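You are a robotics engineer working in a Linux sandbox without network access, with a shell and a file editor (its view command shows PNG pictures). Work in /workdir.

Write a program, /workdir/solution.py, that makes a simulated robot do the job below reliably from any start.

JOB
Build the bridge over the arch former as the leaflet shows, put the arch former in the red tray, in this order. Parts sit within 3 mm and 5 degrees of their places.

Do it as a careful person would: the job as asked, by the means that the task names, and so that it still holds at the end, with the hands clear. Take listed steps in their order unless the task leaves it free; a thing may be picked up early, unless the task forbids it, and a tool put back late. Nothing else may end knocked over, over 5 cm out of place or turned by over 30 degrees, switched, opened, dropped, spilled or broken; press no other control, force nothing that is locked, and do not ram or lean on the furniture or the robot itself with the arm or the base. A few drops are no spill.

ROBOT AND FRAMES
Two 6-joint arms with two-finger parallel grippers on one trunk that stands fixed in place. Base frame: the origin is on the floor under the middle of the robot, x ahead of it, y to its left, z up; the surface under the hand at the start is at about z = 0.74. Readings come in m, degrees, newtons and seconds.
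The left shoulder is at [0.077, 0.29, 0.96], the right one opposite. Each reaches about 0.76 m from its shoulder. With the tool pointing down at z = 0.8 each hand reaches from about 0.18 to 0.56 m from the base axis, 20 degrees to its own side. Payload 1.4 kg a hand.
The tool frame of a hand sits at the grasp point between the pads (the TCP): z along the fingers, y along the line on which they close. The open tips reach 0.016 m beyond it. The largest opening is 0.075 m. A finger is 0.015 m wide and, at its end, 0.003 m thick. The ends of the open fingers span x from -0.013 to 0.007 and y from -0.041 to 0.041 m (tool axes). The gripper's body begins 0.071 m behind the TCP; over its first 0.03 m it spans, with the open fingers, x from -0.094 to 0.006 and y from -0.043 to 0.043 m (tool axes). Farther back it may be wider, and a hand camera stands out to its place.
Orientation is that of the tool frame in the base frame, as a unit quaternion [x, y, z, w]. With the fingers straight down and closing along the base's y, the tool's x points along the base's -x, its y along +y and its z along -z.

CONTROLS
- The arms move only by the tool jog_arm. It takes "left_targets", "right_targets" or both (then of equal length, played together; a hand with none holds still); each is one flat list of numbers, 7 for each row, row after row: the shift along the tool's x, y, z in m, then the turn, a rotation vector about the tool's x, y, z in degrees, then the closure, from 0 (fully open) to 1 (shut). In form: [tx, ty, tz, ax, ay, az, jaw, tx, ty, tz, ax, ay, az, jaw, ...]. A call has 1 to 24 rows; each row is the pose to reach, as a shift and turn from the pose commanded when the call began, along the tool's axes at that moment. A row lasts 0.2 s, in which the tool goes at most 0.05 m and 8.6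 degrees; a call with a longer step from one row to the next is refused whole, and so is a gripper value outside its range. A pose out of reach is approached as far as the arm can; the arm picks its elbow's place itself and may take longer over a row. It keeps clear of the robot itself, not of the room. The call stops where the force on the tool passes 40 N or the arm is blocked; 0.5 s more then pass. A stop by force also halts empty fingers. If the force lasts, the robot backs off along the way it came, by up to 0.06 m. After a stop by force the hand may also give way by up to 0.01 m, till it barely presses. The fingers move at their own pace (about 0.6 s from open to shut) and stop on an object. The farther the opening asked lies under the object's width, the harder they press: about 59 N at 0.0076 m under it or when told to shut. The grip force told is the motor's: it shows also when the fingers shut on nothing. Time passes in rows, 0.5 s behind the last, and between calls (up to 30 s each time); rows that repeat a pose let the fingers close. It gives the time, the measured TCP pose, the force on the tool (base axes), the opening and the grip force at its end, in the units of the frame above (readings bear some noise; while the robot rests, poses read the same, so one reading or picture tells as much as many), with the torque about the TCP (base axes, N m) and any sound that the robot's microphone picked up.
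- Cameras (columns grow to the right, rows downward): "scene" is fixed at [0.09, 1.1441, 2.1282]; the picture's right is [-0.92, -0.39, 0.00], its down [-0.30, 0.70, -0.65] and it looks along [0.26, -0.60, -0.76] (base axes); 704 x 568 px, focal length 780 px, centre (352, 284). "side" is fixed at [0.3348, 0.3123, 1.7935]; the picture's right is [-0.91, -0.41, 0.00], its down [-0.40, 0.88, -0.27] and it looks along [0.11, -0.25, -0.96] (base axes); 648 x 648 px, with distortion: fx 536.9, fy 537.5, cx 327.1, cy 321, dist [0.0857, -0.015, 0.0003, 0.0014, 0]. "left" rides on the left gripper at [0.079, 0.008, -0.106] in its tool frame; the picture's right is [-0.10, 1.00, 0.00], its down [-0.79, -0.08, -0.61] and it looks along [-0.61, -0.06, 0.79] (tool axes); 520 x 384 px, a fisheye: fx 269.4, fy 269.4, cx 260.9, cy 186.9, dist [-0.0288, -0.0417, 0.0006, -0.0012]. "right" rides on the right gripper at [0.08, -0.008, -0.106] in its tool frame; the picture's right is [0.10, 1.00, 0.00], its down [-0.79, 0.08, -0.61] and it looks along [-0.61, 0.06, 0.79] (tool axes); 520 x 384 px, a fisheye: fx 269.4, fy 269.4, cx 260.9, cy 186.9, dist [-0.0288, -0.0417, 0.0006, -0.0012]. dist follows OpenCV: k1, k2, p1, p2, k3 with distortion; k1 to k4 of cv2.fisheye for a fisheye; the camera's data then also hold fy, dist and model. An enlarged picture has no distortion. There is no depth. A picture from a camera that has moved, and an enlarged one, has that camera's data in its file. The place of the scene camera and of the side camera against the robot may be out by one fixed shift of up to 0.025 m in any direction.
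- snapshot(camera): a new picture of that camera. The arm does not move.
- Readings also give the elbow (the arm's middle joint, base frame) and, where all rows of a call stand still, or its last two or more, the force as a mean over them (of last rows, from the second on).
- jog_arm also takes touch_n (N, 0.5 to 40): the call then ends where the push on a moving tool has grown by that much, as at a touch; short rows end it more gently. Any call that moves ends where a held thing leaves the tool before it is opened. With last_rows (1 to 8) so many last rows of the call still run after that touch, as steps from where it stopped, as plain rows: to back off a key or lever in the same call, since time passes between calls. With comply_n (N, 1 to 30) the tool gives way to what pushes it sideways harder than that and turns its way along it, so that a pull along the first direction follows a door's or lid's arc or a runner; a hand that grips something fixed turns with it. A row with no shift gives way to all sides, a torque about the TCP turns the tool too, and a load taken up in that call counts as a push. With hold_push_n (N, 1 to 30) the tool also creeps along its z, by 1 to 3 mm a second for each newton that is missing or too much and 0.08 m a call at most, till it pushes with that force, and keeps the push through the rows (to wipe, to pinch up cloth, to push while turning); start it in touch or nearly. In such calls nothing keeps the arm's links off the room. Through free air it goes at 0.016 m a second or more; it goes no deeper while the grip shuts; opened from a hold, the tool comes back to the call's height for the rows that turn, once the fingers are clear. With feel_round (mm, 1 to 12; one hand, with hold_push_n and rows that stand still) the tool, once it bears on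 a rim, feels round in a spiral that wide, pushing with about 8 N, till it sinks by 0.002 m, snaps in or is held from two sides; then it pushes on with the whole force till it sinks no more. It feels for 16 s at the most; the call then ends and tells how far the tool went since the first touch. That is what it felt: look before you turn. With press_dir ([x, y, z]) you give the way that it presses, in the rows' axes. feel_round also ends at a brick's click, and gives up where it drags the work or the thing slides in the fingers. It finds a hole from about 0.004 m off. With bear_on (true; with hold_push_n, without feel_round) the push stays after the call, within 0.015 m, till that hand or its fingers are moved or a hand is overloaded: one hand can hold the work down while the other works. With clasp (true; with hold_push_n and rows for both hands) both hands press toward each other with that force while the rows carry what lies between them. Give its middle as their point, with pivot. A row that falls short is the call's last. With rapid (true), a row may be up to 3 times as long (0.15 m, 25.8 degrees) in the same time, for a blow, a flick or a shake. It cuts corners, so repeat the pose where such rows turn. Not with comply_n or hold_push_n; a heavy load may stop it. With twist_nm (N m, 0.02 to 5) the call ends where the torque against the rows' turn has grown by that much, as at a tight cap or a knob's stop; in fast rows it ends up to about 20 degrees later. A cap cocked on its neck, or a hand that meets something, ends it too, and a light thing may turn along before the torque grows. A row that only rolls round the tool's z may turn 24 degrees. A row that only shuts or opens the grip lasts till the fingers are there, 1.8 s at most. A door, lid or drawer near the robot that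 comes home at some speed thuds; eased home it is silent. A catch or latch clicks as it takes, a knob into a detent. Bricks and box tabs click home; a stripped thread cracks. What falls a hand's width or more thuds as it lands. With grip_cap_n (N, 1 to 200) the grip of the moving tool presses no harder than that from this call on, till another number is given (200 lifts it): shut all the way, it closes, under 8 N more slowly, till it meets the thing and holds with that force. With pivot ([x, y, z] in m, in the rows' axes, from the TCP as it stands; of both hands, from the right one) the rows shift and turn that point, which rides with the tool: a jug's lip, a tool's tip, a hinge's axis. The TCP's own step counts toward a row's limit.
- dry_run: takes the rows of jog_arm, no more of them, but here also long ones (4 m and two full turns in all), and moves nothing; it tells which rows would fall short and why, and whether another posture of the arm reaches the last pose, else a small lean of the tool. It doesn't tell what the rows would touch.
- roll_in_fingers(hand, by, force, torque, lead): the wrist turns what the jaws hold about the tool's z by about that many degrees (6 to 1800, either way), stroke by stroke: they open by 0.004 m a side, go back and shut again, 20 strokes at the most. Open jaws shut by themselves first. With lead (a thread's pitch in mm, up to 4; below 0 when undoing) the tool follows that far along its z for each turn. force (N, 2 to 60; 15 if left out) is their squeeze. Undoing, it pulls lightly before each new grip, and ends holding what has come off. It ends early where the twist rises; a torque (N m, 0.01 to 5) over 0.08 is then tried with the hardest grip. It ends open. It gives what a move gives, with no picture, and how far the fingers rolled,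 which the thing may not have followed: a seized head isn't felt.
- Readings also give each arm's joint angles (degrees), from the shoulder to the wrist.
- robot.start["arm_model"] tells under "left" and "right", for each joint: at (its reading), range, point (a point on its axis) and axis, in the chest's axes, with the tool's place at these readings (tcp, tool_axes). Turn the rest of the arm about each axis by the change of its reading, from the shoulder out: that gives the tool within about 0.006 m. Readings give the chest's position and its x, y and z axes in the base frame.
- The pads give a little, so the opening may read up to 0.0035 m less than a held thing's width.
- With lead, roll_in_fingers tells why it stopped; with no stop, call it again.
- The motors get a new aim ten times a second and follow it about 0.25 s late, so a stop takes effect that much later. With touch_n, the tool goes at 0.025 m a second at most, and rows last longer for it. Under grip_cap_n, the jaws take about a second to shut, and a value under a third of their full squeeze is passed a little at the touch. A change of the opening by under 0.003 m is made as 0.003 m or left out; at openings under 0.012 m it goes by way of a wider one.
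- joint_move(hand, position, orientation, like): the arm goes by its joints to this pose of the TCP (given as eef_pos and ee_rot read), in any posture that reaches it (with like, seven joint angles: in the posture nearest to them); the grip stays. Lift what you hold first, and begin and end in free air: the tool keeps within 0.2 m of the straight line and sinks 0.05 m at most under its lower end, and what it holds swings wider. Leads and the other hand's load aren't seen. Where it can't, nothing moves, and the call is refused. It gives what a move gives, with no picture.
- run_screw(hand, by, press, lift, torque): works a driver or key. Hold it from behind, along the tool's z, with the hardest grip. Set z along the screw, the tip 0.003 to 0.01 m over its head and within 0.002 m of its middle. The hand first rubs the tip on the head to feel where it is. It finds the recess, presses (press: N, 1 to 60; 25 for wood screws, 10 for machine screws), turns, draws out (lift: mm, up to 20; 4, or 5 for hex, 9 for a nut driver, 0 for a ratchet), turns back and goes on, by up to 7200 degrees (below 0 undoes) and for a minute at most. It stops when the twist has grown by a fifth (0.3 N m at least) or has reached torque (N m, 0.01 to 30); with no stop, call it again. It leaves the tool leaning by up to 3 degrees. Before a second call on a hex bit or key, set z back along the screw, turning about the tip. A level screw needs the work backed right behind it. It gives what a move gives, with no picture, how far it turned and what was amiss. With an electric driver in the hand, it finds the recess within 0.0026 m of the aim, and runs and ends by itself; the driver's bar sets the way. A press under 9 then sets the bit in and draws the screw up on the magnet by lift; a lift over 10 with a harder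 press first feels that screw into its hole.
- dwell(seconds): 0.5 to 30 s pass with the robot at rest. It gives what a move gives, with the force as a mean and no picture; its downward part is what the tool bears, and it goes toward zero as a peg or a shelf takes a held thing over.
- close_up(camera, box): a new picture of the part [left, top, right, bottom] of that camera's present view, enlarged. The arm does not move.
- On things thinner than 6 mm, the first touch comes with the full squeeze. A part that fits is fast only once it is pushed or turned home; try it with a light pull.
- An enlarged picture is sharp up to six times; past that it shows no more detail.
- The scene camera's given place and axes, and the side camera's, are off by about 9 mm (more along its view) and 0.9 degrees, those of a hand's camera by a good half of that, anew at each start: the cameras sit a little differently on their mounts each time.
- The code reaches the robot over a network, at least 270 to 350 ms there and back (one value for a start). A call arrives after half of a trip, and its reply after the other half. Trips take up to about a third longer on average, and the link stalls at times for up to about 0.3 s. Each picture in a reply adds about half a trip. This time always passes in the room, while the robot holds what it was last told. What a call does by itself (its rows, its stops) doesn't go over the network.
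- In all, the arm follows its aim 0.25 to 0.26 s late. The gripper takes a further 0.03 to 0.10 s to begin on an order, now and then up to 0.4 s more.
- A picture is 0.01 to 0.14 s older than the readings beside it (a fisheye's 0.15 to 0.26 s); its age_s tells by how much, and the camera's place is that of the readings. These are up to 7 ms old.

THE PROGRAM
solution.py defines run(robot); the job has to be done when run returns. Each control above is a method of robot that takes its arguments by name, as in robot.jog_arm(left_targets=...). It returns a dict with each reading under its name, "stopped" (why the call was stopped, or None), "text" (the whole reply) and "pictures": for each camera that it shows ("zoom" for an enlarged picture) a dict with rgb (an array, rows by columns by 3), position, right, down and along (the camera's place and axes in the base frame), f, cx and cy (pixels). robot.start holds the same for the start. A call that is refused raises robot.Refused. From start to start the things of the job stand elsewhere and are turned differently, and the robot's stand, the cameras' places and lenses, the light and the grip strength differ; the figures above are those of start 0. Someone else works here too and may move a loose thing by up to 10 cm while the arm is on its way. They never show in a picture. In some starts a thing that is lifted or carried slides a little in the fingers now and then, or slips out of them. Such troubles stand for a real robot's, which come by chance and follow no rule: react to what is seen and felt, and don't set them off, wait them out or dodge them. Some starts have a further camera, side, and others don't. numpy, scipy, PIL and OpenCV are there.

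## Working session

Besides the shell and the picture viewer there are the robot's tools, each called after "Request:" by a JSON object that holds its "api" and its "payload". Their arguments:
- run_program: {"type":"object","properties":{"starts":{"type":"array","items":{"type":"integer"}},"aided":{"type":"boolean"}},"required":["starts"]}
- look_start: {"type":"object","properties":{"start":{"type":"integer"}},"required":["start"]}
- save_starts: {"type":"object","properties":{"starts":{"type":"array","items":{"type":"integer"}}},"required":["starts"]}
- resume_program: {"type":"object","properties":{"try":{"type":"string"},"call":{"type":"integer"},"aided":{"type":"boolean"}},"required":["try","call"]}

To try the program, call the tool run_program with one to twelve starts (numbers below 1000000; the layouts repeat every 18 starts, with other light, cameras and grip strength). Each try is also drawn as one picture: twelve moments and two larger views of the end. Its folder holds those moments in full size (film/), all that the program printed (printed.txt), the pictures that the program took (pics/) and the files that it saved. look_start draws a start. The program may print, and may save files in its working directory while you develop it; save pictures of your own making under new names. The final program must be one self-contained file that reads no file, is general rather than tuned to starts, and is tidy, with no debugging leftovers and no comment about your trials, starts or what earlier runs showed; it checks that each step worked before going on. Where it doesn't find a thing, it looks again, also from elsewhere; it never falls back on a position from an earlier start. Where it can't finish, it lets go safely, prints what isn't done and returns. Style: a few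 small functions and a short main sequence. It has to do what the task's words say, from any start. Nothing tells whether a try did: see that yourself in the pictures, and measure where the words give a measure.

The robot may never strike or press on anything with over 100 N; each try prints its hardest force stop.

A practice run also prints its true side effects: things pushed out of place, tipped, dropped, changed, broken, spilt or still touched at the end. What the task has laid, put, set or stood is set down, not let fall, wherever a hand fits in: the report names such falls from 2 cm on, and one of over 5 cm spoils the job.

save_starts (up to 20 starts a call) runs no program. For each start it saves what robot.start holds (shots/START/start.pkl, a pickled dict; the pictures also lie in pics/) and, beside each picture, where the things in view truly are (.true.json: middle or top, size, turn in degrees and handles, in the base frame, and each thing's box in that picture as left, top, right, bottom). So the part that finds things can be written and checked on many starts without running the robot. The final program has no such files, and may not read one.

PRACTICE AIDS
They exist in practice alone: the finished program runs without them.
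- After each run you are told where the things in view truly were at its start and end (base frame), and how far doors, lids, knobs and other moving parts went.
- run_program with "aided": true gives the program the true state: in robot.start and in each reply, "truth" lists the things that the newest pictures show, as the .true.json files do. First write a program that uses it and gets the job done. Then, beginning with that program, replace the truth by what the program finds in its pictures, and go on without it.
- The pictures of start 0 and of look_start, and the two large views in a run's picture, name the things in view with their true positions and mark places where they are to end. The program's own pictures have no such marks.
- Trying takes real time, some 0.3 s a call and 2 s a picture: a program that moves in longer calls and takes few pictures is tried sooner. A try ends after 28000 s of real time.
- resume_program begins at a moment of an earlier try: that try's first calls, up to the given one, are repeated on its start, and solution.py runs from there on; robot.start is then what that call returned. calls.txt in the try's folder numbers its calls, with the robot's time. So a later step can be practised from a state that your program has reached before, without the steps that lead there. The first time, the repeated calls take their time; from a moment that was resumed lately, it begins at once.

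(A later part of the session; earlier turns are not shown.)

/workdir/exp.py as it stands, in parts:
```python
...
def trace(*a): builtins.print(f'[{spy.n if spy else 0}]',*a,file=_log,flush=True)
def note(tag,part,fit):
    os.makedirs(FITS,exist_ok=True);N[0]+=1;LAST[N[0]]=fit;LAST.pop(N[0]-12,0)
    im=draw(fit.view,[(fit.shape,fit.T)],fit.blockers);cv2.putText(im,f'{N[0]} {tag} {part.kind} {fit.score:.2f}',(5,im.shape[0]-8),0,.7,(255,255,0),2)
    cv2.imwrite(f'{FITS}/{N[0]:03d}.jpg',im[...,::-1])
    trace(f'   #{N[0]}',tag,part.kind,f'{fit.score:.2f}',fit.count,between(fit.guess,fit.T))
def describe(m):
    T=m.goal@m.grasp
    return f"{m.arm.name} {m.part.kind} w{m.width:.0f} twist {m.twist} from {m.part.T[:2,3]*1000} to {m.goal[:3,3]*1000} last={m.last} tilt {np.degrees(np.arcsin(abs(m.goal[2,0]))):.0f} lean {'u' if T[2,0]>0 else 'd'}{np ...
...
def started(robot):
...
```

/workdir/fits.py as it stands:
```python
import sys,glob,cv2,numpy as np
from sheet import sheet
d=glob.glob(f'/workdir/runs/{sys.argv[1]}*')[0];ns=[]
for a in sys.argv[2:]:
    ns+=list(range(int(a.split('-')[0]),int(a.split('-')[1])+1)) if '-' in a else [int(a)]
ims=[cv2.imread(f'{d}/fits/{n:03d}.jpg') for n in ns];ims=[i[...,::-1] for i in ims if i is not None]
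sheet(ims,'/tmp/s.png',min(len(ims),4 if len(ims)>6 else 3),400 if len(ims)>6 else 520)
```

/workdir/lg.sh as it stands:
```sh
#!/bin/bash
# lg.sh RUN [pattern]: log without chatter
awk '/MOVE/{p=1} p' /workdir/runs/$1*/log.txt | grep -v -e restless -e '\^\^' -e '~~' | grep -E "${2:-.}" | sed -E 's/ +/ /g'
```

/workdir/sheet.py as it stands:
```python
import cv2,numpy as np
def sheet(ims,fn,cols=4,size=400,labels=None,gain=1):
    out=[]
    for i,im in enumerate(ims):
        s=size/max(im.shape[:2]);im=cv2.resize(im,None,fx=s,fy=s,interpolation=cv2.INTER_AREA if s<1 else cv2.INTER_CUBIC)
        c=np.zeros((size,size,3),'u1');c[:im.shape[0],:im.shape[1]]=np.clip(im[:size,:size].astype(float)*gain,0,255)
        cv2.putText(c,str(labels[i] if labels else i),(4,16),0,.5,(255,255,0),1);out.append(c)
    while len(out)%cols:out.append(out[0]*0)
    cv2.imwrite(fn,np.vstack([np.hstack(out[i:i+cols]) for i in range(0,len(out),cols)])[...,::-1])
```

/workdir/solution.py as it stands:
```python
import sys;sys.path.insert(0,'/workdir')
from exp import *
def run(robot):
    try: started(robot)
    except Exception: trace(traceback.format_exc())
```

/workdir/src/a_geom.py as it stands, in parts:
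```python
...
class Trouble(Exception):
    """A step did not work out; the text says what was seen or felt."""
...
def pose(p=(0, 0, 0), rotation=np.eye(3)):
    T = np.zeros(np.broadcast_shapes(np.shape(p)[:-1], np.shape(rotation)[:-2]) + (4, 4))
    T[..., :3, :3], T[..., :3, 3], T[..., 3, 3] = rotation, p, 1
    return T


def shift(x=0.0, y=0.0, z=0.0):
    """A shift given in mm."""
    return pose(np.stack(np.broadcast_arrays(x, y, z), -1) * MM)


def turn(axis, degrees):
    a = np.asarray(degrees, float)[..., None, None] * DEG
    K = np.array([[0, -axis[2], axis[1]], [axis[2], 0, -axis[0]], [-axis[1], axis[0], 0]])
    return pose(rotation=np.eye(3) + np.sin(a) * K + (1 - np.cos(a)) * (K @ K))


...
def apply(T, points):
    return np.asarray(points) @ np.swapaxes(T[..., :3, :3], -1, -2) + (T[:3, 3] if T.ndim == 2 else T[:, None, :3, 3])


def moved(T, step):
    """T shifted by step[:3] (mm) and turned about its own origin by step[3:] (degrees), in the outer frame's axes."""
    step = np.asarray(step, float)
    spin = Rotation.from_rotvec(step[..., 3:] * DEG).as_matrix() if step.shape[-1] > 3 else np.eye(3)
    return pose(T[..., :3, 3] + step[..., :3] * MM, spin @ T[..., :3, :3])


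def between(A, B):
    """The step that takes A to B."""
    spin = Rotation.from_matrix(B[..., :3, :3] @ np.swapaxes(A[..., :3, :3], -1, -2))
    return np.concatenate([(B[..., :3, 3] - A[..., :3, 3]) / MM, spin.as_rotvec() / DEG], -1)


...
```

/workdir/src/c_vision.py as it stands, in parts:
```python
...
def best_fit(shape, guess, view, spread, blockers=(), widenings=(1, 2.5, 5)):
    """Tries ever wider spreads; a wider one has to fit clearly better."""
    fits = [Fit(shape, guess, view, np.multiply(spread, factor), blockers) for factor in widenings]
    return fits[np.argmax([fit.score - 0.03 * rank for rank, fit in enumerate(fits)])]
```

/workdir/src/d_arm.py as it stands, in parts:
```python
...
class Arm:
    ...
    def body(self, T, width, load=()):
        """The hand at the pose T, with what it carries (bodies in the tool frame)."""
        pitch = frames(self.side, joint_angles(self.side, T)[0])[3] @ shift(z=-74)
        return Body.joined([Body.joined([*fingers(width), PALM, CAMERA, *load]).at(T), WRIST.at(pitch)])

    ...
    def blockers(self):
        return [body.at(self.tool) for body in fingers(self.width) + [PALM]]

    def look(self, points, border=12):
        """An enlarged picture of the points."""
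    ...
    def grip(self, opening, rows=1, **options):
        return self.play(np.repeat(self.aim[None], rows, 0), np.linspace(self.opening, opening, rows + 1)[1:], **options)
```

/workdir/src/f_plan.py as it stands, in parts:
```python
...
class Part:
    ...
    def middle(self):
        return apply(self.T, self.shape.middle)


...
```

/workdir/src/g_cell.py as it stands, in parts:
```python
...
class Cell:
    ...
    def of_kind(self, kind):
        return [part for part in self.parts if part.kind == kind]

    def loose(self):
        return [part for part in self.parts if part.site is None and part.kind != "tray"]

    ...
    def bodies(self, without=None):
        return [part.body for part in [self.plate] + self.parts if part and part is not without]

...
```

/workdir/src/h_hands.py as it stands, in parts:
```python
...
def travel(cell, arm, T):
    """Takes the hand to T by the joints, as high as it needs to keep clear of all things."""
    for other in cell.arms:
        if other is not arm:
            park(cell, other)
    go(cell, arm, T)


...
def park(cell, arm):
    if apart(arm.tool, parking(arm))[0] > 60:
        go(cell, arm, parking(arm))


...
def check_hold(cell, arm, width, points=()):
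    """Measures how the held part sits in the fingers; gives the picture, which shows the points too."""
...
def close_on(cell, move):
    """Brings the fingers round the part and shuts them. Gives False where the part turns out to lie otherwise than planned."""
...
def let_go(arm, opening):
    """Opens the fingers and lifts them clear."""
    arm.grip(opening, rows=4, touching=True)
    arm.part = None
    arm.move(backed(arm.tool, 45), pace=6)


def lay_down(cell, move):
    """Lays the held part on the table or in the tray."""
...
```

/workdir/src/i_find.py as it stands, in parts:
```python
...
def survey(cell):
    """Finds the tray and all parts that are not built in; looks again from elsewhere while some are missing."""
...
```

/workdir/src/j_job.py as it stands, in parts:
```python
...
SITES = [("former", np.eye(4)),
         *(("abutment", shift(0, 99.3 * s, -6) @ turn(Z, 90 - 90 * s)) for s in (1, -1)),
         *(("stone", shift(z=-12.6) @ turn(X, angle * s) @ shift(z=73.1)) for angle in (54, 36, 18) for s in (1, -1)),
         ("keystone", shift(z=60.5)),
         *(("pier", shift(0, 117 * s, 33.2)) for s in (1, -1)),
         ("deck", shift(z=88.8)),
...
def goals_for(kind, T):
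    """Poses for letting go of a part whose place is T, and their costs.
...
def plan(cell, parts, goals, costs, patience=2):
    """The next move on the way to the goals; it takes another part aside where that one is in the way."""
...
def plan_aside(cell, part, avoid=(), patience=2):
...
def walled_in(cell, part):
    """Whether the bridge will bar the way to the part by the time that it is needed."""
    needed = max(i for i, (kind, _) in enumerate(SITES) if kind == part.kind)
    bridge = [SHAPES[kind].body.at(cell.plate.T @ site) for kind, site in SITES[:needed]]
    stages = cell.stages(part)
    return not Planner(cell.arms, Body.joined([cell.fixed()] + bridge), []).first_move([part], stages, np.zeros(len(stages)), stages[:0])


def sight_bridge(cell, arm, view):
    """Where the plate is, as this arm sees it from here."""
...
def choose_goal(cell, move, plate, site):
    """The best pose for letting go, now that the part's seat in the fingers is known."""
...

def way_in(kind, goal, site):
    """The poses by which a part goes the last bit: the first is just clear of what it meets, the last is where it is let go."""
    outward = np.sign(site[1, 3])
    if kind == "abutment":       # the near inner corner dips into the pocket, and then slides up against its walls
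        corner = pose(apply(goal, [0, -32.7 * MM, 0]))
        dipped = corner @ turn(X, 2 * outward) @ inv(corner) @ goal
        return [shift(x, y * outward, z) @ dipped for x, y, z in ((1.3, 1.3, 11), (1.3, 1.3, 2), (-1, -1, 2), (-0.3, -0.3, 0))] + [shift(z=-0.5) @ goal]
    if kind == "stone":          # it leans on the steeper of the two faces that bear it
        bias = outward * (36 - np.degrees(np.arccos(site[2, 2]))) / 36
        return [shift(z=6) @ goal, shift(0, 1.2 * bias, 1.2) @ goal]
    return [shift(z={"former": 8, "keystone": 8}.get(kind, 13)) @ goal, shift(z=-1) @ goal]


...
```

```bash
cd /workdir; export OMP_NUM_THREADS=1 OPENBLAS_NUM_THREADS=1; python3 - <<'E'
p='src/j_job.py';s=open(p).read()
a=s.index('def way_in')
s=s[:a]+'''def pivoted(T, point, axis, degrees):
    centre = pose(apply(T, np.array(point) * MM))
    return centre @ turn(axis, degrees) @ inv(centre) @ T


def way_in(kind, goal, site):
    """The poses by which a part goes the last bit: the first is just clear of what it meets, the last is where it is let go."""
    outward = np.sign(site[1, 3])
    if kind == "abutment":       # the near inner corner dips into the pocket and slides up against its walls; then the rest follows
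        corner, tilt = (-22 * outward, -32.7, 0), np.degrees(np.arcsin(abs(goal[2, 0])))
        steep = pivoted(goal, corner, Y, min(0, tilt - 5))
        dipped = pivoted(steep, corner, X, 3.5 * outward)
        return [shift(x, y * outward, z) @ T for x, y, z, T in ((2.2, 2.2, 10, dipped), (2.2, 2.2, 1.5, dipped), (-3, -3, 1.5, dipped),
                                                                (-3, -2, 0.5, steep), (-1.5, -0.5, -1, goal))]
    if kind == "stone":          # it leans on the steeper of the two faces that bear it
        bias = outward * (36 - np.degrees(np.arccos(site[2, 2]))) / 36
        return [shift(z=6) @ goal, shift(0, 1.2 * bias, 1.2) @ goal]
    return [shift(z={"former": 8, "keystone": 8}.get(kind, 12)) @ goal, shift(z=-1) @ goal]


def surroundings(cell, site):
    return apply(cell.plate.T @ site, box((-45, 45), (-55, 55), (-20, 10)) * MM)


def measure(cell, arm, part, site):
    """Looks where a part sits on the bridge; tells whether that is its place."""
    part.T, part.site = cell.plate.T @ site, site
    view = arm.look(np.vstack([part.body.corners, surroundings(cell, site)]), 20)
    part.site = None
    seen = sight_bridge(cell, arm, view) @ inv(cell.plate.T)
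    fit = best_fit(part.shape, seen @ part.T, view, (2, 2), arm.blockers() + [body.at(seen) for body in cell.bodies(without=part)])
    note("built", part, fit)
    if fit.score < 0.45:
        raise Trouble(f"the {part.kind} does not show at its place")
    part.T = inv(seen) @ fit.T
    miss = between(cell.plate.T @ site, moved(part.T, [0, 0, 0]))
    distance = np.linalg.norm(part.middle - apply(cell.plate.T @ site, part.shape.middle)) / MM
    trace("SITS", part.kind, miss, round(fit.score, 2), round(distance, 1))
    return distance < 2.2 and np.linalg.norm(miss[3:5 if part.kind == "lamp" else 6]) < 3.5


def build_in(cell, move, site):
    """Sets the held part in its place on the bridge and looks whether it sits there."""
    arm, part = move.arm, move.part

    def way():
        plate = sight_bridge(cell, arm, check_hold(cell, arm, move.width, [surroundings(cell, site)]))
        return way_in(part.kind, choose_goal(cell, move, plate, site), site)

    travel(cell, arm, shift(z=35) @ move.goal @ inv(arm.held))
    poses = way()
    for _ in range(4):
        for _ in range(3):
            arm.move(poses[0] @ inv(arm.held), pace=6)
            poses = way()
            miss = between(poses[0], part.T)
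            trace("hover miss", miss)
            if np.linalg.norm(miss[:2]) < 1 and np.linalg.norm(miss[3:]) < 1:
                break
        for T in poses[1:]:
            arm.move(T @ inv(arm.held), pace=2.5, touching=True)
            trace("  lag", between(arm.aim, arm.read), arm.force)
        poses = way()
        trace("end miss", between(poses[-1], part.T))
        if between(poses[-1], part.T)[2] < 3.5:
            break
    let_go(arm, move.opening)
    if measure(cell, arm, part, site):
        part.site = site


def draw_out(cell, arm):
    """Slides the held former out from under the arch."""
    T = arm.tool
    for x in (0, 10, 25, 45, 60):
        arm.move(shift(-x, 0, -0.7) @ T, pace=3, touching=True)
        trace("  lag", between(arm.aim, arm.read), arm.force)


def carry_out(cell, move, site=None):
    trace("MOVE", describe(move))
    if not close_on(cell, move):
        return
    if move.part.site is not None:
        draw_out(cell, move.arm)
        move.part.site = None
    move.arm.move(shift(z=30) @ move.arm.tool, pace=6)
    check_hold(cell, move.arm, move.width)
    if move.last and site is not None:
        build_in(cell, move, site)
    else:
        lay_down(cell, move)


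def fill(cell, kind, site):
    """Does the next move towards having a part at the site."""
    place = SHAPES[kind].body.at(cell.plate.T @ site)
    there = sorted((part for part in cell.loose() if part.body.gap(place) < 0), key=lambda part: -part.middle[2])
    if there and there[0].kind != kind:
        return carry_out(cell, plan_aside(cell, there[0]))
    parts = there[:1] or [part for part in cell.loose() if part.kind == kind]
    carry_out(cell, plan(cell, parts, *goals_for(kind, cell.plate.T @ site)), site)


def in_tray(cell):
    former, tray = cell.of_kind("former")[0], cell.of_kind("tray")[0]
    return (abs(apply(inv(tray.T), former.body.corners)[:, :2]) < np.array([93, 78]) * MM).all()


def put_in_tray(cell):
    former, tray = cell.of_kind("former")[0], cell.of_kind("tray")[0]
    goals = tray.T @ shift(z=4) @ turn(Z, np.arange(0, 360, 15)) @ shift(13)
    site, former.site = former.site, None
    move = plan(cell, [former], goals, np.zeros(len(goals)))
    former.site = site
    carry_out(cell, move)


def empty_sites(cell):
    return [(kind, site) for kind, site in SITES if not any(part.site is site for part in cell.parts)]


def step(cell):
    """Does the next move of the job; gives False when there is none left."""
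    empty = empty_sites(cell)
    if all(kind == "former" for kind, _ in empty):
        if in_tray(cell):
            return False
        put_in_tray(cell)
    elif behind := [part for part in cell.loose() if part.kind != "former" and walled_in(cell, part)]:
        carry_out(cell, plan_aside(cell, behind[0]))
    else:
        fill(cell, *empty[0])
    return True


def recover(cell):
    """Frees the hands and finds everything anew."""
    for arm in cell.arms:
        arm.move(shift(z=30) @ arm.tool, pace=6)
        if arm.part and arm.width > 8:
            put_aside(cell, arm)
        arm.part = None
        arm.grip(OPEN)
    survey(cell)


def put_aside(cell, arm):
    raise Trouble("cannot put aside")


def build(cell):
    troubles = 0
    for _ in range(60):
        try:
            if not step(cell):
                break
        except Trouble as trouble:
            trace("TROUBLE", trouble)
            troubles += 1
            if troubles > 3:
                raise
            recover(cell)
    for arm in cell.arms:
        park(cell, arm)
'''
s=s.replace('''    needed = max(i for i, (kind, _) in enumerate(SITES) if kind == part.kind)
''','''    if part.middle[0] < cell.plate.middle[0] or part.middle[2] > PLATE_Z + 25 * MM:
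        return False
    needed = max(i for i, (kind, _) in enumerate(SITES) if kind == part.kind)
''')
open(p,'w').write(s)
open('solution.py','w').write('''import sys;sys.path.insert(0,'/workdir')
from exp import *
def run(robot):
    try: build(started(robot))
    except Exception: trace(traceback.format_exc())
''')
E
python3 -c "import exp"
```

```text
(no output)
```

Request:
{"api": "run_program", "payload": {"starts": [91,107]}}

```text
start 91: the program ran to its end; ended at 1714 s after 1124 calls; force stops 0; side effects: none; picture: runs/022_start91/film.png
truly, at the start (base frame, m): abutment block middle [0.347, -0.221, 0.764], turned -14.0 degrees; abutment block middle [0.307, -0.306, 0.764], turned 24.0 degrees; arch stone middle [0.387, -0.024, 0.753], turned -62.0 degrees; arch stone middle [0.388, 0.077, 0.753], turned 10.0 degrees; arch stone middle [0.334, 0.392, 0.753], turned -173.0 degrees; arch stone middle [0.379, 0.325, 0.753], turned 21.0 degrees; arch stone middle [0.608, 0.218, 0.753], turned 175.0 degrees; arch stone middle [0.341, 0.238, 0.753], turned -147.0 degrees; keystone middle [0.536, 0.415, 0.753], turned 86.0 degrees; bridge pier middle [0.396, -0.142, 0.772], turned 23.0 degrees; bridge pier middle [0.46, -0.125, 0.772], turned 9.0 degrees; road deck middle [0.316, 0.033, 0.749], turned -91.0 degrees; model lamp post middle [0.417, -0.263, 0.77], turned 70.0 degrees; arch former middle [0.533, 0.114, 0.786], turned -10.0 degrees; red tray top [0.54, -0.285, 0.744], turned -90.0 degrees; red tray middle [0.54, -0.285, 0.752], turned -90.0 degrees
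truly, at the end (base frame, m): abutment block middle [0.53, -0.05, 0.774], turned -90.0 degrees; abutment block middle [0.53, 0.15, 0.774], turned 90.0 degrees; arch stone middle [0.532, -0.001, 0.813], turned 90.0 degrees; arch stone middle [0.531, -0.022, 0.795], turned -90.0 degrees; arch stone middle [0.531, 0.121, 0.795], turned -90.0 degrees; arch stone middle [0.531, 0.101, 0.813], turned -90.0 degrees; arch stone middle [0.532, 0.076, 0.825], turned -90.0 degrees; arch stone middle [0.53, 0.023, 0.825], turned -90.0 degrees; keystone middle [0.532, 0.05, 0.83], turned -90.0 degrees; bridge pier middle [0.53, 0.167, 0.822], turned 91.0 degrees; bridge pier middle [0.531, -0.067, 0.822], turned -90.0 degrees; road deck middle [0.53, 0.051, 0.854], turned -90.0 degrees; model lamp post middle [0.417, -0.263, 0.77], turned 70.0 degrees; arch former middle [0.497, 0.05, 0.786], turned -90.0 degrees; red tray top [0.54, -0.285, 0.744], turned -90.0 degrees; red tray middle [0.54, -0.285, 0.752], turned -90.0 degrees

start 107: the program ran to its end; ended at 902 s after 519 calls; force stops 0; side effects: none; picture: runs/022_start107/film.png
truly, at the start (base frame, m): abutment block middle [0.394, -0.312, 0.764], turned -119.0 degrees; abutment block middle [0.318, -0.45, 0.764], turned -124.0 degrees; arch stone middle [0.602, 0.211, 0.753], turned 169.0 degrees; arch stone middle [0.493, 0.439, 0.753], turned 6.0 degrees; arch stone middle [0.38, 0.155, 0.753], turned 118.0 degrees; arch stone middle [0.314, 0.237, 0.753], turned -97.0 degrees; arch stone middle [0.371, 0.011, 0.753], turned -178.0 degrees; arch stone middle [0.445, 0.348, 0.753], turned -101.0 degrees; keystone middle [0.596, 0.304, 0.753], turned 114.0 degrees; bridge pier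 middle [0.393, -0.381, 0.772], turned -92.0 degrees; bridge pier middle [0.339, -0.184, 0.772], turned 157.0 degrees; road deck middle [0.309, 0.013, 0.749], turned -89.0 degrees; model lamp post middle [0.577, -0.178, 0.77], turned 51.0 degrees; arch former middle [0.502, 0.063, 0.786], turned -116.0 degrees; red tray top [0.54, -0.335, 0.744], turned -90.0 degrees; red tray middle [0.54, -0.335, 0.752], turned -90.0 degrees
truly, at the end (base frame, m): abutment block middle [0.53, 0.1, 0.774], turned 90.0 degrees; abutment block middle [0.53, -0.1, 0.774], turned -90.0 degrees; arch stone middle [0.529, 0.052, 0.813], turned -90.0 degrees; arch stone middle [0.529, 0.074, 0.797], turned 90.0 degrees; arch stone middle [0.53, -0.069, 0.794], turned -90.0 degrees; arch stone middle [0.525, 0.028, 0.825], turned -91.0 degrees; arch stone middle [0.531, -0.05, 0.813], turned -89.0 degrees; arch stone middle [0.529, -0.026, 0.825], turned 91.0 degrees; keystone middle [0.526, 0.001, 0.83], turned 90.0 degrees; bridge pier middle [0.393, -0.381, 0.772], turned -92.0 degrees; bridge pier middle [0.339, -0.184, 0.772], turned 157.0 degrees; road deck middle [0.309, 0.013, 0.749], turned -89.0 degrees; model lamp post middle [0.577, -0.178, 0.77], turned 51.0 degrees; arch former middle [0.498, 0.001, 0.786], turned -90.0 degrees; red tray top [0.54, -0.335, 0.744], turned -90.0 degrees; red tray middle [0.54, -0.335, 0.752], turned -90.0 degrees
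```

```bash
cd /workdir; ./lg.sh 022_start91 'MOVE|SITS|TROUB|STOP|Error|end miss' | cut -c1-170 | head -90
```

```text
[69] MOVE left former w40 twist 0 from [551.48 122.16] to [539.74 23.49 756. ] last=True tilt 0 lean d18
[89] end miss [ 0.33 -1.57 1.43 -0.08 -0.14 -0.34]
[93] SITS former [ 0.37 -1.16 0.44 -0.1 -0.23 -0.24] 0.89 1.2
[93] MOVE right abutment w44 twist 0 from [ 314.58 -339.01] to [399.74 127.49 740. ] last=False tilt 0 lean d24
[110] MOVE left abutment w44 twist 0 from [399.74 127.49] to [539.71 122.79 751.15] last=True tilt 3 lean d3
[141] end miss [ 1.53 0.42 2.28 0.51 -0.75 0.03]
[146] SITS abutment [-0.38 -0.41 0.23 0.23 0.14 0.09] 0.71 0.6
[146] MOVE right abutment w44 twist 0 from [ 357.39 -246.39] to [539.71 -75.81 751.15] last=True tilt 3 lean u7
[171] end miss [ 1.26 -1.54 1.47 -0.4 -0.39 -0.1 ]
[174] SITS abutment [-0.33 0.38 0.84 0.91 0.46 -0.22] 0.69 0.9
[174] MOVE right stone w44 twist 0 from [397.76 -53.68] to [539.74 -35.65 786.37] last=True tilt 0 lean u30
[179] MOVE right stone w44 twist 0 from [396.68 50.56] to [539.74 -35.65 786.37] last=True tilt 0 lean u30
[194] end miss [-0.01 0.16 0.11 -0.23 -0.18 0.17]
[198] SITS stone [ 0.27 -1.19 -0.16 -0.17 0.39 -0.2 ] 0.9 1.2
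[198] MOVE left stone w44 twist 0 from [343.92 366.07] to [539.74 82.63 786.37] last=True tilt 0 lean u36
[220] end miss [-1.84 0.13 -0.25 0.23 0.12 -0.2 ]
[224] SITS stone [-2.28 -1.08 1.29 -1.03 1.67 -0.28] 0.81 2.5
[224] MOVE left stone w44 twist 0 from [537.46 81.55] to [539.74 82.63 786.37] last=True tilt 0 lean u6
[251] end miss [-0.34 -0.14 -1.12 -0.13 1.66 0.6 ]
[255] SITS stone [-1.63 -2.01 1. 1. -0.19 -0.31] 0.94 2.9
[255] MOVE left stone w44 twist 0 from [538.11 80.62] to [539.74 82.63 786.37] last=True tilt 0 lean u6
[276] end miss [-1.21 1.03 -0.31 0.01 1.09 0.56]
[280] SITS stone [-2.49 -1.87 1.01 0.78 -0.25 -0.09] 0.9 3.4
[280] MOVE left stone w44 twist 0 from [537.25 80.76] to [539.74 82.63 786.37] last=True tilt 0 lean u6
[307] end miss [-0.08 -0.4 0.89 0.07 0.08 -0.19]
[311] SITS stone [-0.86 -1.79 0.82 0.63 -0.26 -0.2 ] 0.95 2.3
[311] MOVE left stone w44 twist 0 from [538.87 80.83] to [539.74 82.63 786.37] last=True tilt 0 lean u6
[335] end miss [-0.89 0.51 0.92 -0. 0.49 -0.08]
[339] SITS stone [-0.69 -1.84 0.79 0.75 -0.34 -0.18] 0.93 2.3
[339] MOVE left stone w44 twist 0 from [539.05 80.78] to [539.74 82.63 786.37] last=True tilt 0 lean u6
[363] end miss [-0.77 0.73 0.85 0.14 1.05 0.38]
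[367] SITS stone [-1.66 -1.83 0.25 0.47 -0.13 -0.31] 0.93 2.5
[367] MOVE left stone w44 twist 0 from [538.08 80.8 ] to [539.74 82.63 786.37] last=True tilt 0 lean u6
[391] end miss [-0.95 -1.6 0.86 -0.14 0.33 -0.01]
[395] SITS stone [-0.11 -1.76 0.16 0.47 -0.1 -0.31] 0.94 1.8
[395] MOVE right stone w44 twist 0 from [395.77 -45.7 ] to [539.74 -19.48 802.54] last=True tilt 0 lean d36
[402] MOVE right stone w44 twist 0 from [397.68 -52.04] to [539.74 -19.48 802.54] last=True tilt 0 lean d48
[421] end miss [ 0.54 1.16 -0.07 -0.1 -0.03 0.32]
[425] SITS stone [ 1.5 -0.43 -0.21 -2.24 -0.05 -0.45] 0.85 1.4
[425] MOVE left stone w44 twist 0 from [389.09 302.33] to [539.74 66.45 802.54] last=True tilt 0 lean d12
[453] end miss [ 0.12 -1.8 1.92 -0.32 -0.01 0.02]
[457] SITS stone [ 1.31 -0.53 0.9 0.96 -1.24 0.96] 0.92 1.6
[457] MOVE left stone w44 twist 0 from [348.4 211.69] to [539.74 0.9 812.92] last=True tilt 0 lean u18
[484] end miss [-0.81 0.55 0.53 -0.17 0.33 0.13]
[488] SITS stone [-0.63 0.63 1.09 0.75 -0.67 -0.17] 0.96 1.4
[488] MOVE left stone w44 twist 0 from [615.48 191.52] to [539.74 46.08 812.92] last=True tilt 0 lean d0
[494] TROUBLE the stone is not where it was seen
[519] MOVE left stone w44 twist 0 from [648.84 118.53] to [399.74 231.49 740. ] last=False tilt 0 lean d30
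[535] MOVE left stone w44 twist 0 from [399.74 231.49] to [539.74 46.08 812.92] last=True tilt 0 lean d18
[564] end miss [ 0.21 -2.04 1.28 -0.17 -0.09 -0.36]
[568] SITS stone [ 0.9 -1.04 1.44 -0.62 -0.14 -0.03] 0.97 1.9
[568] MOVE left keystone w44 twist 0 from [548.55 393.39] to [539.73 23.49 817.27] last=True tilt 2 lean d18
[591] end miss [ 1.44 -1.37 0.85 0.12 -0.56 -0.44]
[595] SITS keystone [ 1.39 -0.98 0.54 0.51 -0.28 -0.02] 0.96 1.8
[595] MOVE left pier w26 twist 0 from [ 407.32 -176.4 ] to [539.74 140.49 789.2 ] last=True tilt 0 lean d24
[599] MOVE left pier w26 twist 0 from [ 405.9 -170.47] to [539.74 140.49 789.2 ] last=True tilt 0 lean d18
[620] end miss [-0.72 -0.14 3.09 -0.33 0.8 -0.15]
[623] SITS pier [-0.92 1.01 1.54 -0.48 -0.92 -0.58] 0.82 2.4
[623] MOVE left pier w26 twist 0 from [538.82 141.5 ] to [539.74 140.49 789.2 ] last=True tilt 0 lean d6
[646] end miss [ 1.34 -0.63 8.69 1.47 0.19 0.01]
[654] end miss [-1.23 -0.1 2.36 0.03 1.34 0.17]
[658] SITS pier [-0.6 0.07 1.45 0.03 -0.42 0.17] 0.84 1.7
[658] MOVE right pier w26 twist 0 from [ 471.95 -156.54] to [539.74 -93.51 789.2 ] last=True tilt 0 lean d18
[682] end miss [-0.55 -0.33 1.71 -0.14 -0.54 0.33]
[685] SITS pier [-0.16 -0.36 0.36 -0.13 -0.87 0.03] 0.79 0.7
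[685] MOVE left deck w50 twist 0 from [327.25 5.74] to [539.74 23.49 844.8 ] last=True tilt 0 lean u12
[690] MOVE left deck w50 twist 0 from [321.45 4.1 ] to [539.74 23.49 844.8 ] last=True tilt 0 lean d24
[717] end miss [ 1.66 -0.69 5.11 -0.16 0.06 -0.08]
[729] end miss [ 0.9 -0.35 6.94 -0.07 -0.68 -0.04]
[741] end miss [ 0.17 -0.09 7.29 0.12 -1.08 0.05]
[750] end miss [ 0.52 0.05 7.12 0.22 -1.06 0.13]
[754] SITS deck [ 3.35 5.53 11.74 0.32 -1.82 0.05] 0.83 13.4
[754] MOVE left deck w50 twist 0 from [543.09 29.01] to [539.74 23.49 844.8 ] last=True tilt 0 lean u24
[782] end miss [-0.39 -0.71 4.99 -0.01 0.35 -0.13]
[791] end miss [-1.62 -1.12 4.02 0. 0.25 0.04]
[803] end miss [-2.26 -0.31 4.02 -0.01 0.08 0.02]
[815] end miss [-1.79 -0.35 4.01 0.06 0.26 -0.16]
[819] SITS deck [-1.95 0.11 1.69 0.37 -0.75 0.27] 0.8 2.6
[819] MOVE left deck w50 twist 0 from [537.79 23.6 ] to [539.74 23.49 844.8 ] last=True tilt 0 lean u18
[846] end miss [-0.86 -0.46 3.29 0.27 0.05 -0.09]
[850] SITS deck [-0.36 0.31 3.14 0.53 -0.53 -0. ] 0.81 3.2
[850] MOVE left deck w50 twist 0 from [539.38 23.8 ] to [539.74 23.49 844.8 ] last=True tilt 0 lean u18
[874] end miss [-2. -0.83 3.45 0.3 0.39 -0.28]
[878] SITS deck [-1.13 0.18 3.02 0.68 0.1 -0.02] 0.8 3.2
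[878] MOVE left deck w50 twist 0 from [538.61 23.67] to [539.74 23.49 844.8 ] last=True tilt 0 lean u18
[899] end miss [-0.36 -3.91 7.93 -1.53 0.43 -0.29]
[911] end miss [-0.3 -5.75 8.37 -1.24 0.15 -0.47]
[923] end miss [-0.63 -2.42 7.56 -1.45 0.26 -0.06]
[935] end miss [ 0.2 -1.9 11.25 0.4 -0.03 -0.03]
[939] SITS deck [-10.85 1.11 5.34 0.63 5.15 0.04] 0.73 11.8
```

```bash
cd /workdir; ./lg.sh 022_start107 'MOVE|SITS|TROUB|STOP|Error|end miss' | cut -c1-170 | head -70
```

```text
[72] MOVE right former w40 twist 0 from [545.01 66.08] to [543.23 19.08 756. ] last=True tilt 0 lean d30
[96] end miss [ 1.94 2.48 6.79 0.4 -0.61 0.07]
[105] end miss [ 0.66 1.2 1.47 0.02 -0.12 0.18]
[109] SITS former [ 1.23 1.53 1.24 0.03 -0.19 0.27] 0.77 2.3
[109] MOVE right former w40 twist 0 from [544.45 20.61] to [543.23 19.08 756. ] last=True tilt 0 lean d30
[129] end miss [ 0.64 0.7 1.92 -0.14 0.07 0.15]
[133] SITS former [1.05 0.41 1.02 0. 0.01 0.49] 0.76 1.5
[133] MOVE right abutment w44 twist 0 from [ 406.62 -291.99] to [399.23 -48.92 740. ] last=False tilt 0 lean d0
[153] MOVE left abutment w44 twist 0 from [399.23 -48.92] to [543.2 118.38 751.15] last=True tilt 3 lean d12
[183] end miss [ 1.44 0.74 1.6 0.38 -0.65 -0.26]
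[187] SITS abutment [-0.37 -0.63 0.66 -0.05 0.28 -0.13] 0.63 0.9
[187] MOVE right abutment w44 twist 0 from [ 327.74 -433.39] to [543.2 -80.22 751.15] last=True tilt 3 lean d3
[213] end miss [ 2.22 -0.61 2.5 -0.5 -0.52 -0.03]
[217] SITS abutment [-0.41 -0.3 0.56 -0.4 -0.1 0.13] 0.6 0.7
[217] MOVE right stone w44 twist 0 from [391.36 173.17] to [543.23 -40.06 786.37] last=True tilt 0 lean u24
[239] end miss [-0.62 0.63 1.23 0.75 0. 0.1 ]
[243] SITS stone [-0.05 0.83 -0.47 0.43 0.39 -0.22] 0.94 1.0
[243] MOVE left stone w44 twist 0 from [503.87 459.77] to [543.23 78.22 786.37] last=True tilt 0 lean u36
[263] end miss [-0.08 -0.33 0.51 -0.82 0.24 -0.13]
[267] SITS stone [ 0.09 -0.37 1.42 -1.05 2.03 0.06] 0.82 1.3
[267] MOVE right stone w44 twist 0 from [382.71 30.19] to [543.23 -23.89 802.54] last=True tilt 0 lean d24
[292] end miss [-0.21 0.85 -0.7 -0.51 0.49 0.73]
[296] SITS stone [ 0.33 -0.49 -0.11 -2.71 0.29 0.11] 0.84 0.5
[296] MOVE left stone w44 twist 0 from [612.82 231.7 ] to [543.23 62.04 802.54] last=True tilt 0 lean u18
[321] end miss [ 0.69 0.55 2.51 -0.17 0.01 0.07]
[325] SITS stone [ 0.55 -1.36 1.53 -0.37 0.08 0.24] 0.79 2.0
[325] MOVE left stone w44 twist 0 from [456.49 368.39] to [543.21 -3.51 813.69] last=True tilt 2 lean d36
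[353] end miss [-0.52 0.77 1.25 0.44 -0.05 -0. ]
[357] SITS stone [-0.71 0.26 -0.06 0.65 0.03 0.55] 0.83 0.7
[357] MOVE left stone w44 twist 0 from [326.2 255.06] to [543.23 41.67 812.92] last=True tilt 0 lean d30
[381] end miss [-0.86 -0.8 -1.07 1.11 -0.29 -0.08]
[385] SITS stone [-1.39 -1. 0.36 1.62 0.64 -0.84] 0.92 1.9
[385] MOVE left keystone w44 twist 0 from [607.32 324.33] to [543.23 19.08 824.5 ] last=True tilt 0 lean d36
[411] end miss [-0.6 0.19 0.93 0.11 0.1 -0.14]
[415] SITS keystone [-1.28 -1.83 0.72 0.77 -4.23 -1.05] 0.76 3.1
[415] MOVE left keystone w44 twist 6 from [541.95 17.25] to [399.23 227.08 740. ] last=False tilt 0 lean d24
[434] MOVE left keystone w44 twist 0 from [399.23 227.08] to [543.01 19.08 819.56] last=True tilt 8 lean d20
[458] end miss [-0.54 -1.17 -0.4 -2.16 2.14 0.24]
[462] SITS keystone [-2.89 -1.49 -0.66 0.4 -0.28 -0.47] 0.73 3.4
[462] TROUBLE no grasp takes the keystone there
```

```bash
cd /workdir; ./lg.sh 022_start91 | grep -v errors | awk -F'[][]' '$2>=690 && $2<=760' | cut -c1-130 | head -70
```

```text
[690] #315 lying deck 0.77 544 [-5.8 -1.63 3.12 -0.61 -0.75 -0.25]
[690] MOVE left deck w50 twist 0 from [321.45 4.1 ] to [539.74 23.49 844.8 ] last=True tilt 0 lean d24
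[691] LAG [ 1.16 -3.32 1.68 0.17 0.03 0.07] 13 [ 42. 16. 126. 16. 74. -46.]
[694] #316 lying deck 0.74 714 [ 2.1 1.45 -0.32 0.11 -0.48 0.26]
[697] #317 lying deck 0.72 701 [ 0.13 -0.28 -0.32 -0.06 0.57 0.04]
[702] #318 held deck 0.69 773 [-0.35 -0.25 -0.45 -0.01 -0.03 0.11]
[705] #319 held deck 0.78 760 [-0.06 -0.02 -0.15 0.11 0.03 -0.05]
[705] #320 bridge plate 0.93 70 [-0.91 -0.14 0.31 0.11 0.08 0.03]
[706] LAG [-1.03 2.13 -0.69 0.3 0.09 -0.01] 8 [ 23. 53. 50. 63. 69. -65.]
[708] #321 held deck 0.77 764 [ 0.1 -0.3 0.26 -0.02 -0.7 -0.02]
[708] #322 bridge plate 0.95 143 [-1.6 -1.42 -0.59 0.28 -0.16 -0.03]
[708] hover miss [-0.09 1.76 0.4 -0.01 -0.41 -0.02]
[709] LAG [ 1.36 1.05 2.33 -0.2 -0.28 -0.02] 4 [ 23. 53. 49. 64. 69. -65.]
[711] #323 held deck 0.77 764 [ 0.07 0.01 0.1 -0.02 -0.13 0.02]
[711] #324 bridge plate 0.93 145 [-0.18 0.4 1.51 0.09 -0.13 -0.01]
[711] hover miss [ 0.69 -1.16 1.98 -0.14 -0.5 -0.01]
[714] #325 held deck 0.77 764 [-0. -0.01 -0. 0. 0.02 -0. ]
[714] #326 bridge plate 0.93 145 [ 0.02 0.33 0.83 0.09 -0.17 -0.01]
[714] hover miss [ 0.87 -1.36 1.41 -0.15 -0.45 -0.01]
[715] lag [ 0.4 -0.95 2.84 -0.15 -0.04 -0.11] [-1.1 0.5 3.7]
[717] #327 held deck 0.79 760 [-0.04 0.05 -0.09 0.07 0.09 -0.02]
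[717] #328 bridge plate 0.94 149 [-2.18 -2.36 -3.1 0.05 -0.21 -0.03]
[717] end miss [ 1.66 -0.69 5.11 -0.16 0.06 -0.08]
[720] #329 held deck 0.78 761 [-0.11 -0.03 -0.08 -0.04 0.56 -0. ]
[720] #330 bridge plate 0.94 141 [-3.7 -6.19 -3.08 -0.04 -0.87 -0.08]
[720] hover miss [ 1.52 1.93 -1.52 -0.08 1.54 -0.05]
[721] LAG [ 2.33 0.88 -0.1 0.25 0.01 0.05] 5 [ 24. 50. 55. 59. 69. -64.]
[723] #331 held deck 0.78 759 [ 0.09 0.01 0.09 0.03 -0.32 -0. ]
[723] #332 bridge plate 0.93 149 [-0.52 -0.48 1.59 -0.11 -0.06 -0.03]
[723] hover miss [-1.06 -3.35 -1.22 0.21 -1.17 0.02]
[726] #333 held deck 0.78 762 [-0.02 0.02 0.06 -0.06 0.05 0.01]
[726] #334 bridge plate 0.93 143 [-0.18 0.48 -1.41 0.35 -0.33 -0.01]
[726] hover miss [ 0.23 -1.5 2.02 -0.52 -0.1 -0.11]
[727] lag [ 1.1 1.04 7.35 -0.31 -0.16 -0.13] [ 2.9 1.3 10. ]
[729] #335 held deck 0.77 760 [-0.01 -0.02 -0.11 0.08 -0.19 -0.03]
[729] #336 bridge plate 0.95 149 [-0.53 0.07 0.23 -0.03 -0.06 -0.07]
[729] end miss [ 0.9 -0.35 6.94 -0.07 -0.68 -0.04]
[732] #337 held deck 0.78 762 [-0.01 -0. 0.09 -0.09 0.22 0.01]
[732] #338 bridge plate 0.92 142 [-1.15 -2.06 -0.8 0.03 -0.22 -0.06]
[732] hover miss [ 0.8 1.19 0.99 -0.07 0.37 -0.03]
[735] #339 held deck 0.76 760 [ 0.02 0.04 -0.07 0.08 -0.25 -0.03]
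[735] #340 bridge plate 0.93 144 [-1.14 -2.2 -0.59 -0.11 -0.32 0.01]
[735] hover miss [ 0.63 -1.98 -0.15 0.1 -0.05 -0.01]
[738] #341 held deck 0.78 762 [-0.05 -0.06 0.01 -0.06 0.41 0.01]
[738] #342 bridge plate 0.92 145 [-0.26 -0.72 0.57 -0.11 -0.26 0.06]
[738] hover miss [ 0.87 -2. -0.34 0.04 0.24 0.02]
[739] lag [ 0.44 2.17 7.03 0.14 -0.53 0.02] [1.4 2.6 9.8]
[741] #343 held deck 0.77 760 [ 0.02 0. -0.03 0.04 -0.24 -0.01]
[741] #344 bridge plate 0.94 151 [ 0.21 1.65 1.02 -0.24 -0.04 0.08]
[741] end miss [ 0.17 -0.09 7.29 0.12 -1.08 0.05]
[744] #345 held deck 0.78 761 [-0.02 0.04 -0.05 0.04 -0.06 -0.02]
[744] #346 bridge plate 0.93 141 [-0.39 -1.58 -0.67 -0.29 -0.31 0.19]
[744] hover miss [ 0.97 2.41 -0.52 0.22 0.1 0.04]
[747] #347 held deck 0.77 760 [ 0.02 -0. 0.06 -0.04 0.01 0.01]
[747] #348 bridge plate 0.92 144 [-0.77 -1.3 0.13 -0.42 -0.24 0.2 ]
[747] hover miss [ 0.11 -0.66 -0.18 0.11 -0.28 0.06]
[748] lag [ 1.68 2.4 7.58 0.32 -0.86 0.08] [ 0.7 1.5 10.4]
[750] #349 held deck 0.78 762 [-0.01 -0.01 -0.11 0.15 0.08 0.01]
[750] #350 bridge plate 0.95 151 [ 0.99 2.49 1.84 -0.28 -0.04 0.15]
[750] end miss [ 0.52 0.05 7.12 0.22 -1.06 0.13]
[754] #351 bridge plate 0.77 218 [-0.09 -1.2 -3.61 -0.28 -0.47 0.32]
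[754] #352 built deck 0.83 786 [ 3.23 5.6 11.74 0.33 -1.82 0.06]
[754] SITS deck [ 3.35 5.53 11.74 0.32 -1.82 0.05] 0.83 13.4
[754] MOVE left deck w50 twist 0 from [543.09 29.01] to [539.74 23.49 844.8 ] last=True tilt 0 lean u24
[756] LAG [-2.47 -0.95 0.35 -0.68 0.32 -0.21] 29 [ 14. 43. 66. 59. 68. 107.]
[759] #353 lying deck 0.78 489 [-1.21 -1.47 -2.77 -0.29 0.19 0.38]
```

```bash
cd /workdir; python3 fits.py 022_start91 321 322 330 335 351 352; cat shots/0/pics/000_scene.true.json | head -c 900
```

```text
{"time_s": 0.0, "things": [{"name": "abutment block", "centre": [0.388, -0.18, 0.764], "size": [0.065, 0.044, 0.048], "yaw": 25.0, "tilt": 0, "foot_top_z": [0.74, 0.788], "box": [471, 220, 482, 227]}, {"name": "abutment block", "centre": [0.43, -0.383, 0.764], "size": [0.065, 0.044, 0.048], "yaw": -35.0, "tilt": 0, "foot_top_z": [0.74, 0.788]}, {"name": "arch stone", "centre": [0.386, 0.244, 0.753], "size": [0.031, 0.044, 0.026], "yaw": -57.0, "tilt": 0, "foot_top_z": [0.74, 0.766], "box": [394, 356, 417, 377]}, {"name": "arch stone", "centre": [0.429, 0.312, 0.753], "size": [0.031, 0.044, 0.026], "yaw": -131.0, "tilt": 0, "foot_top_z": [0.74, 0.766], "box": [362, 371, 385, 399]}, {"name": "arch stone", "centre": [0.332, 0.369, 0.753], "size": [0.031, 0.044, 0.026], "yaw": -120.0, "tilt": 0, "foot_top_z": [0.74, 0.766], "box": [395, 409, 421, 438]}, {"name": "arch stone", "centre": [0.37
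```

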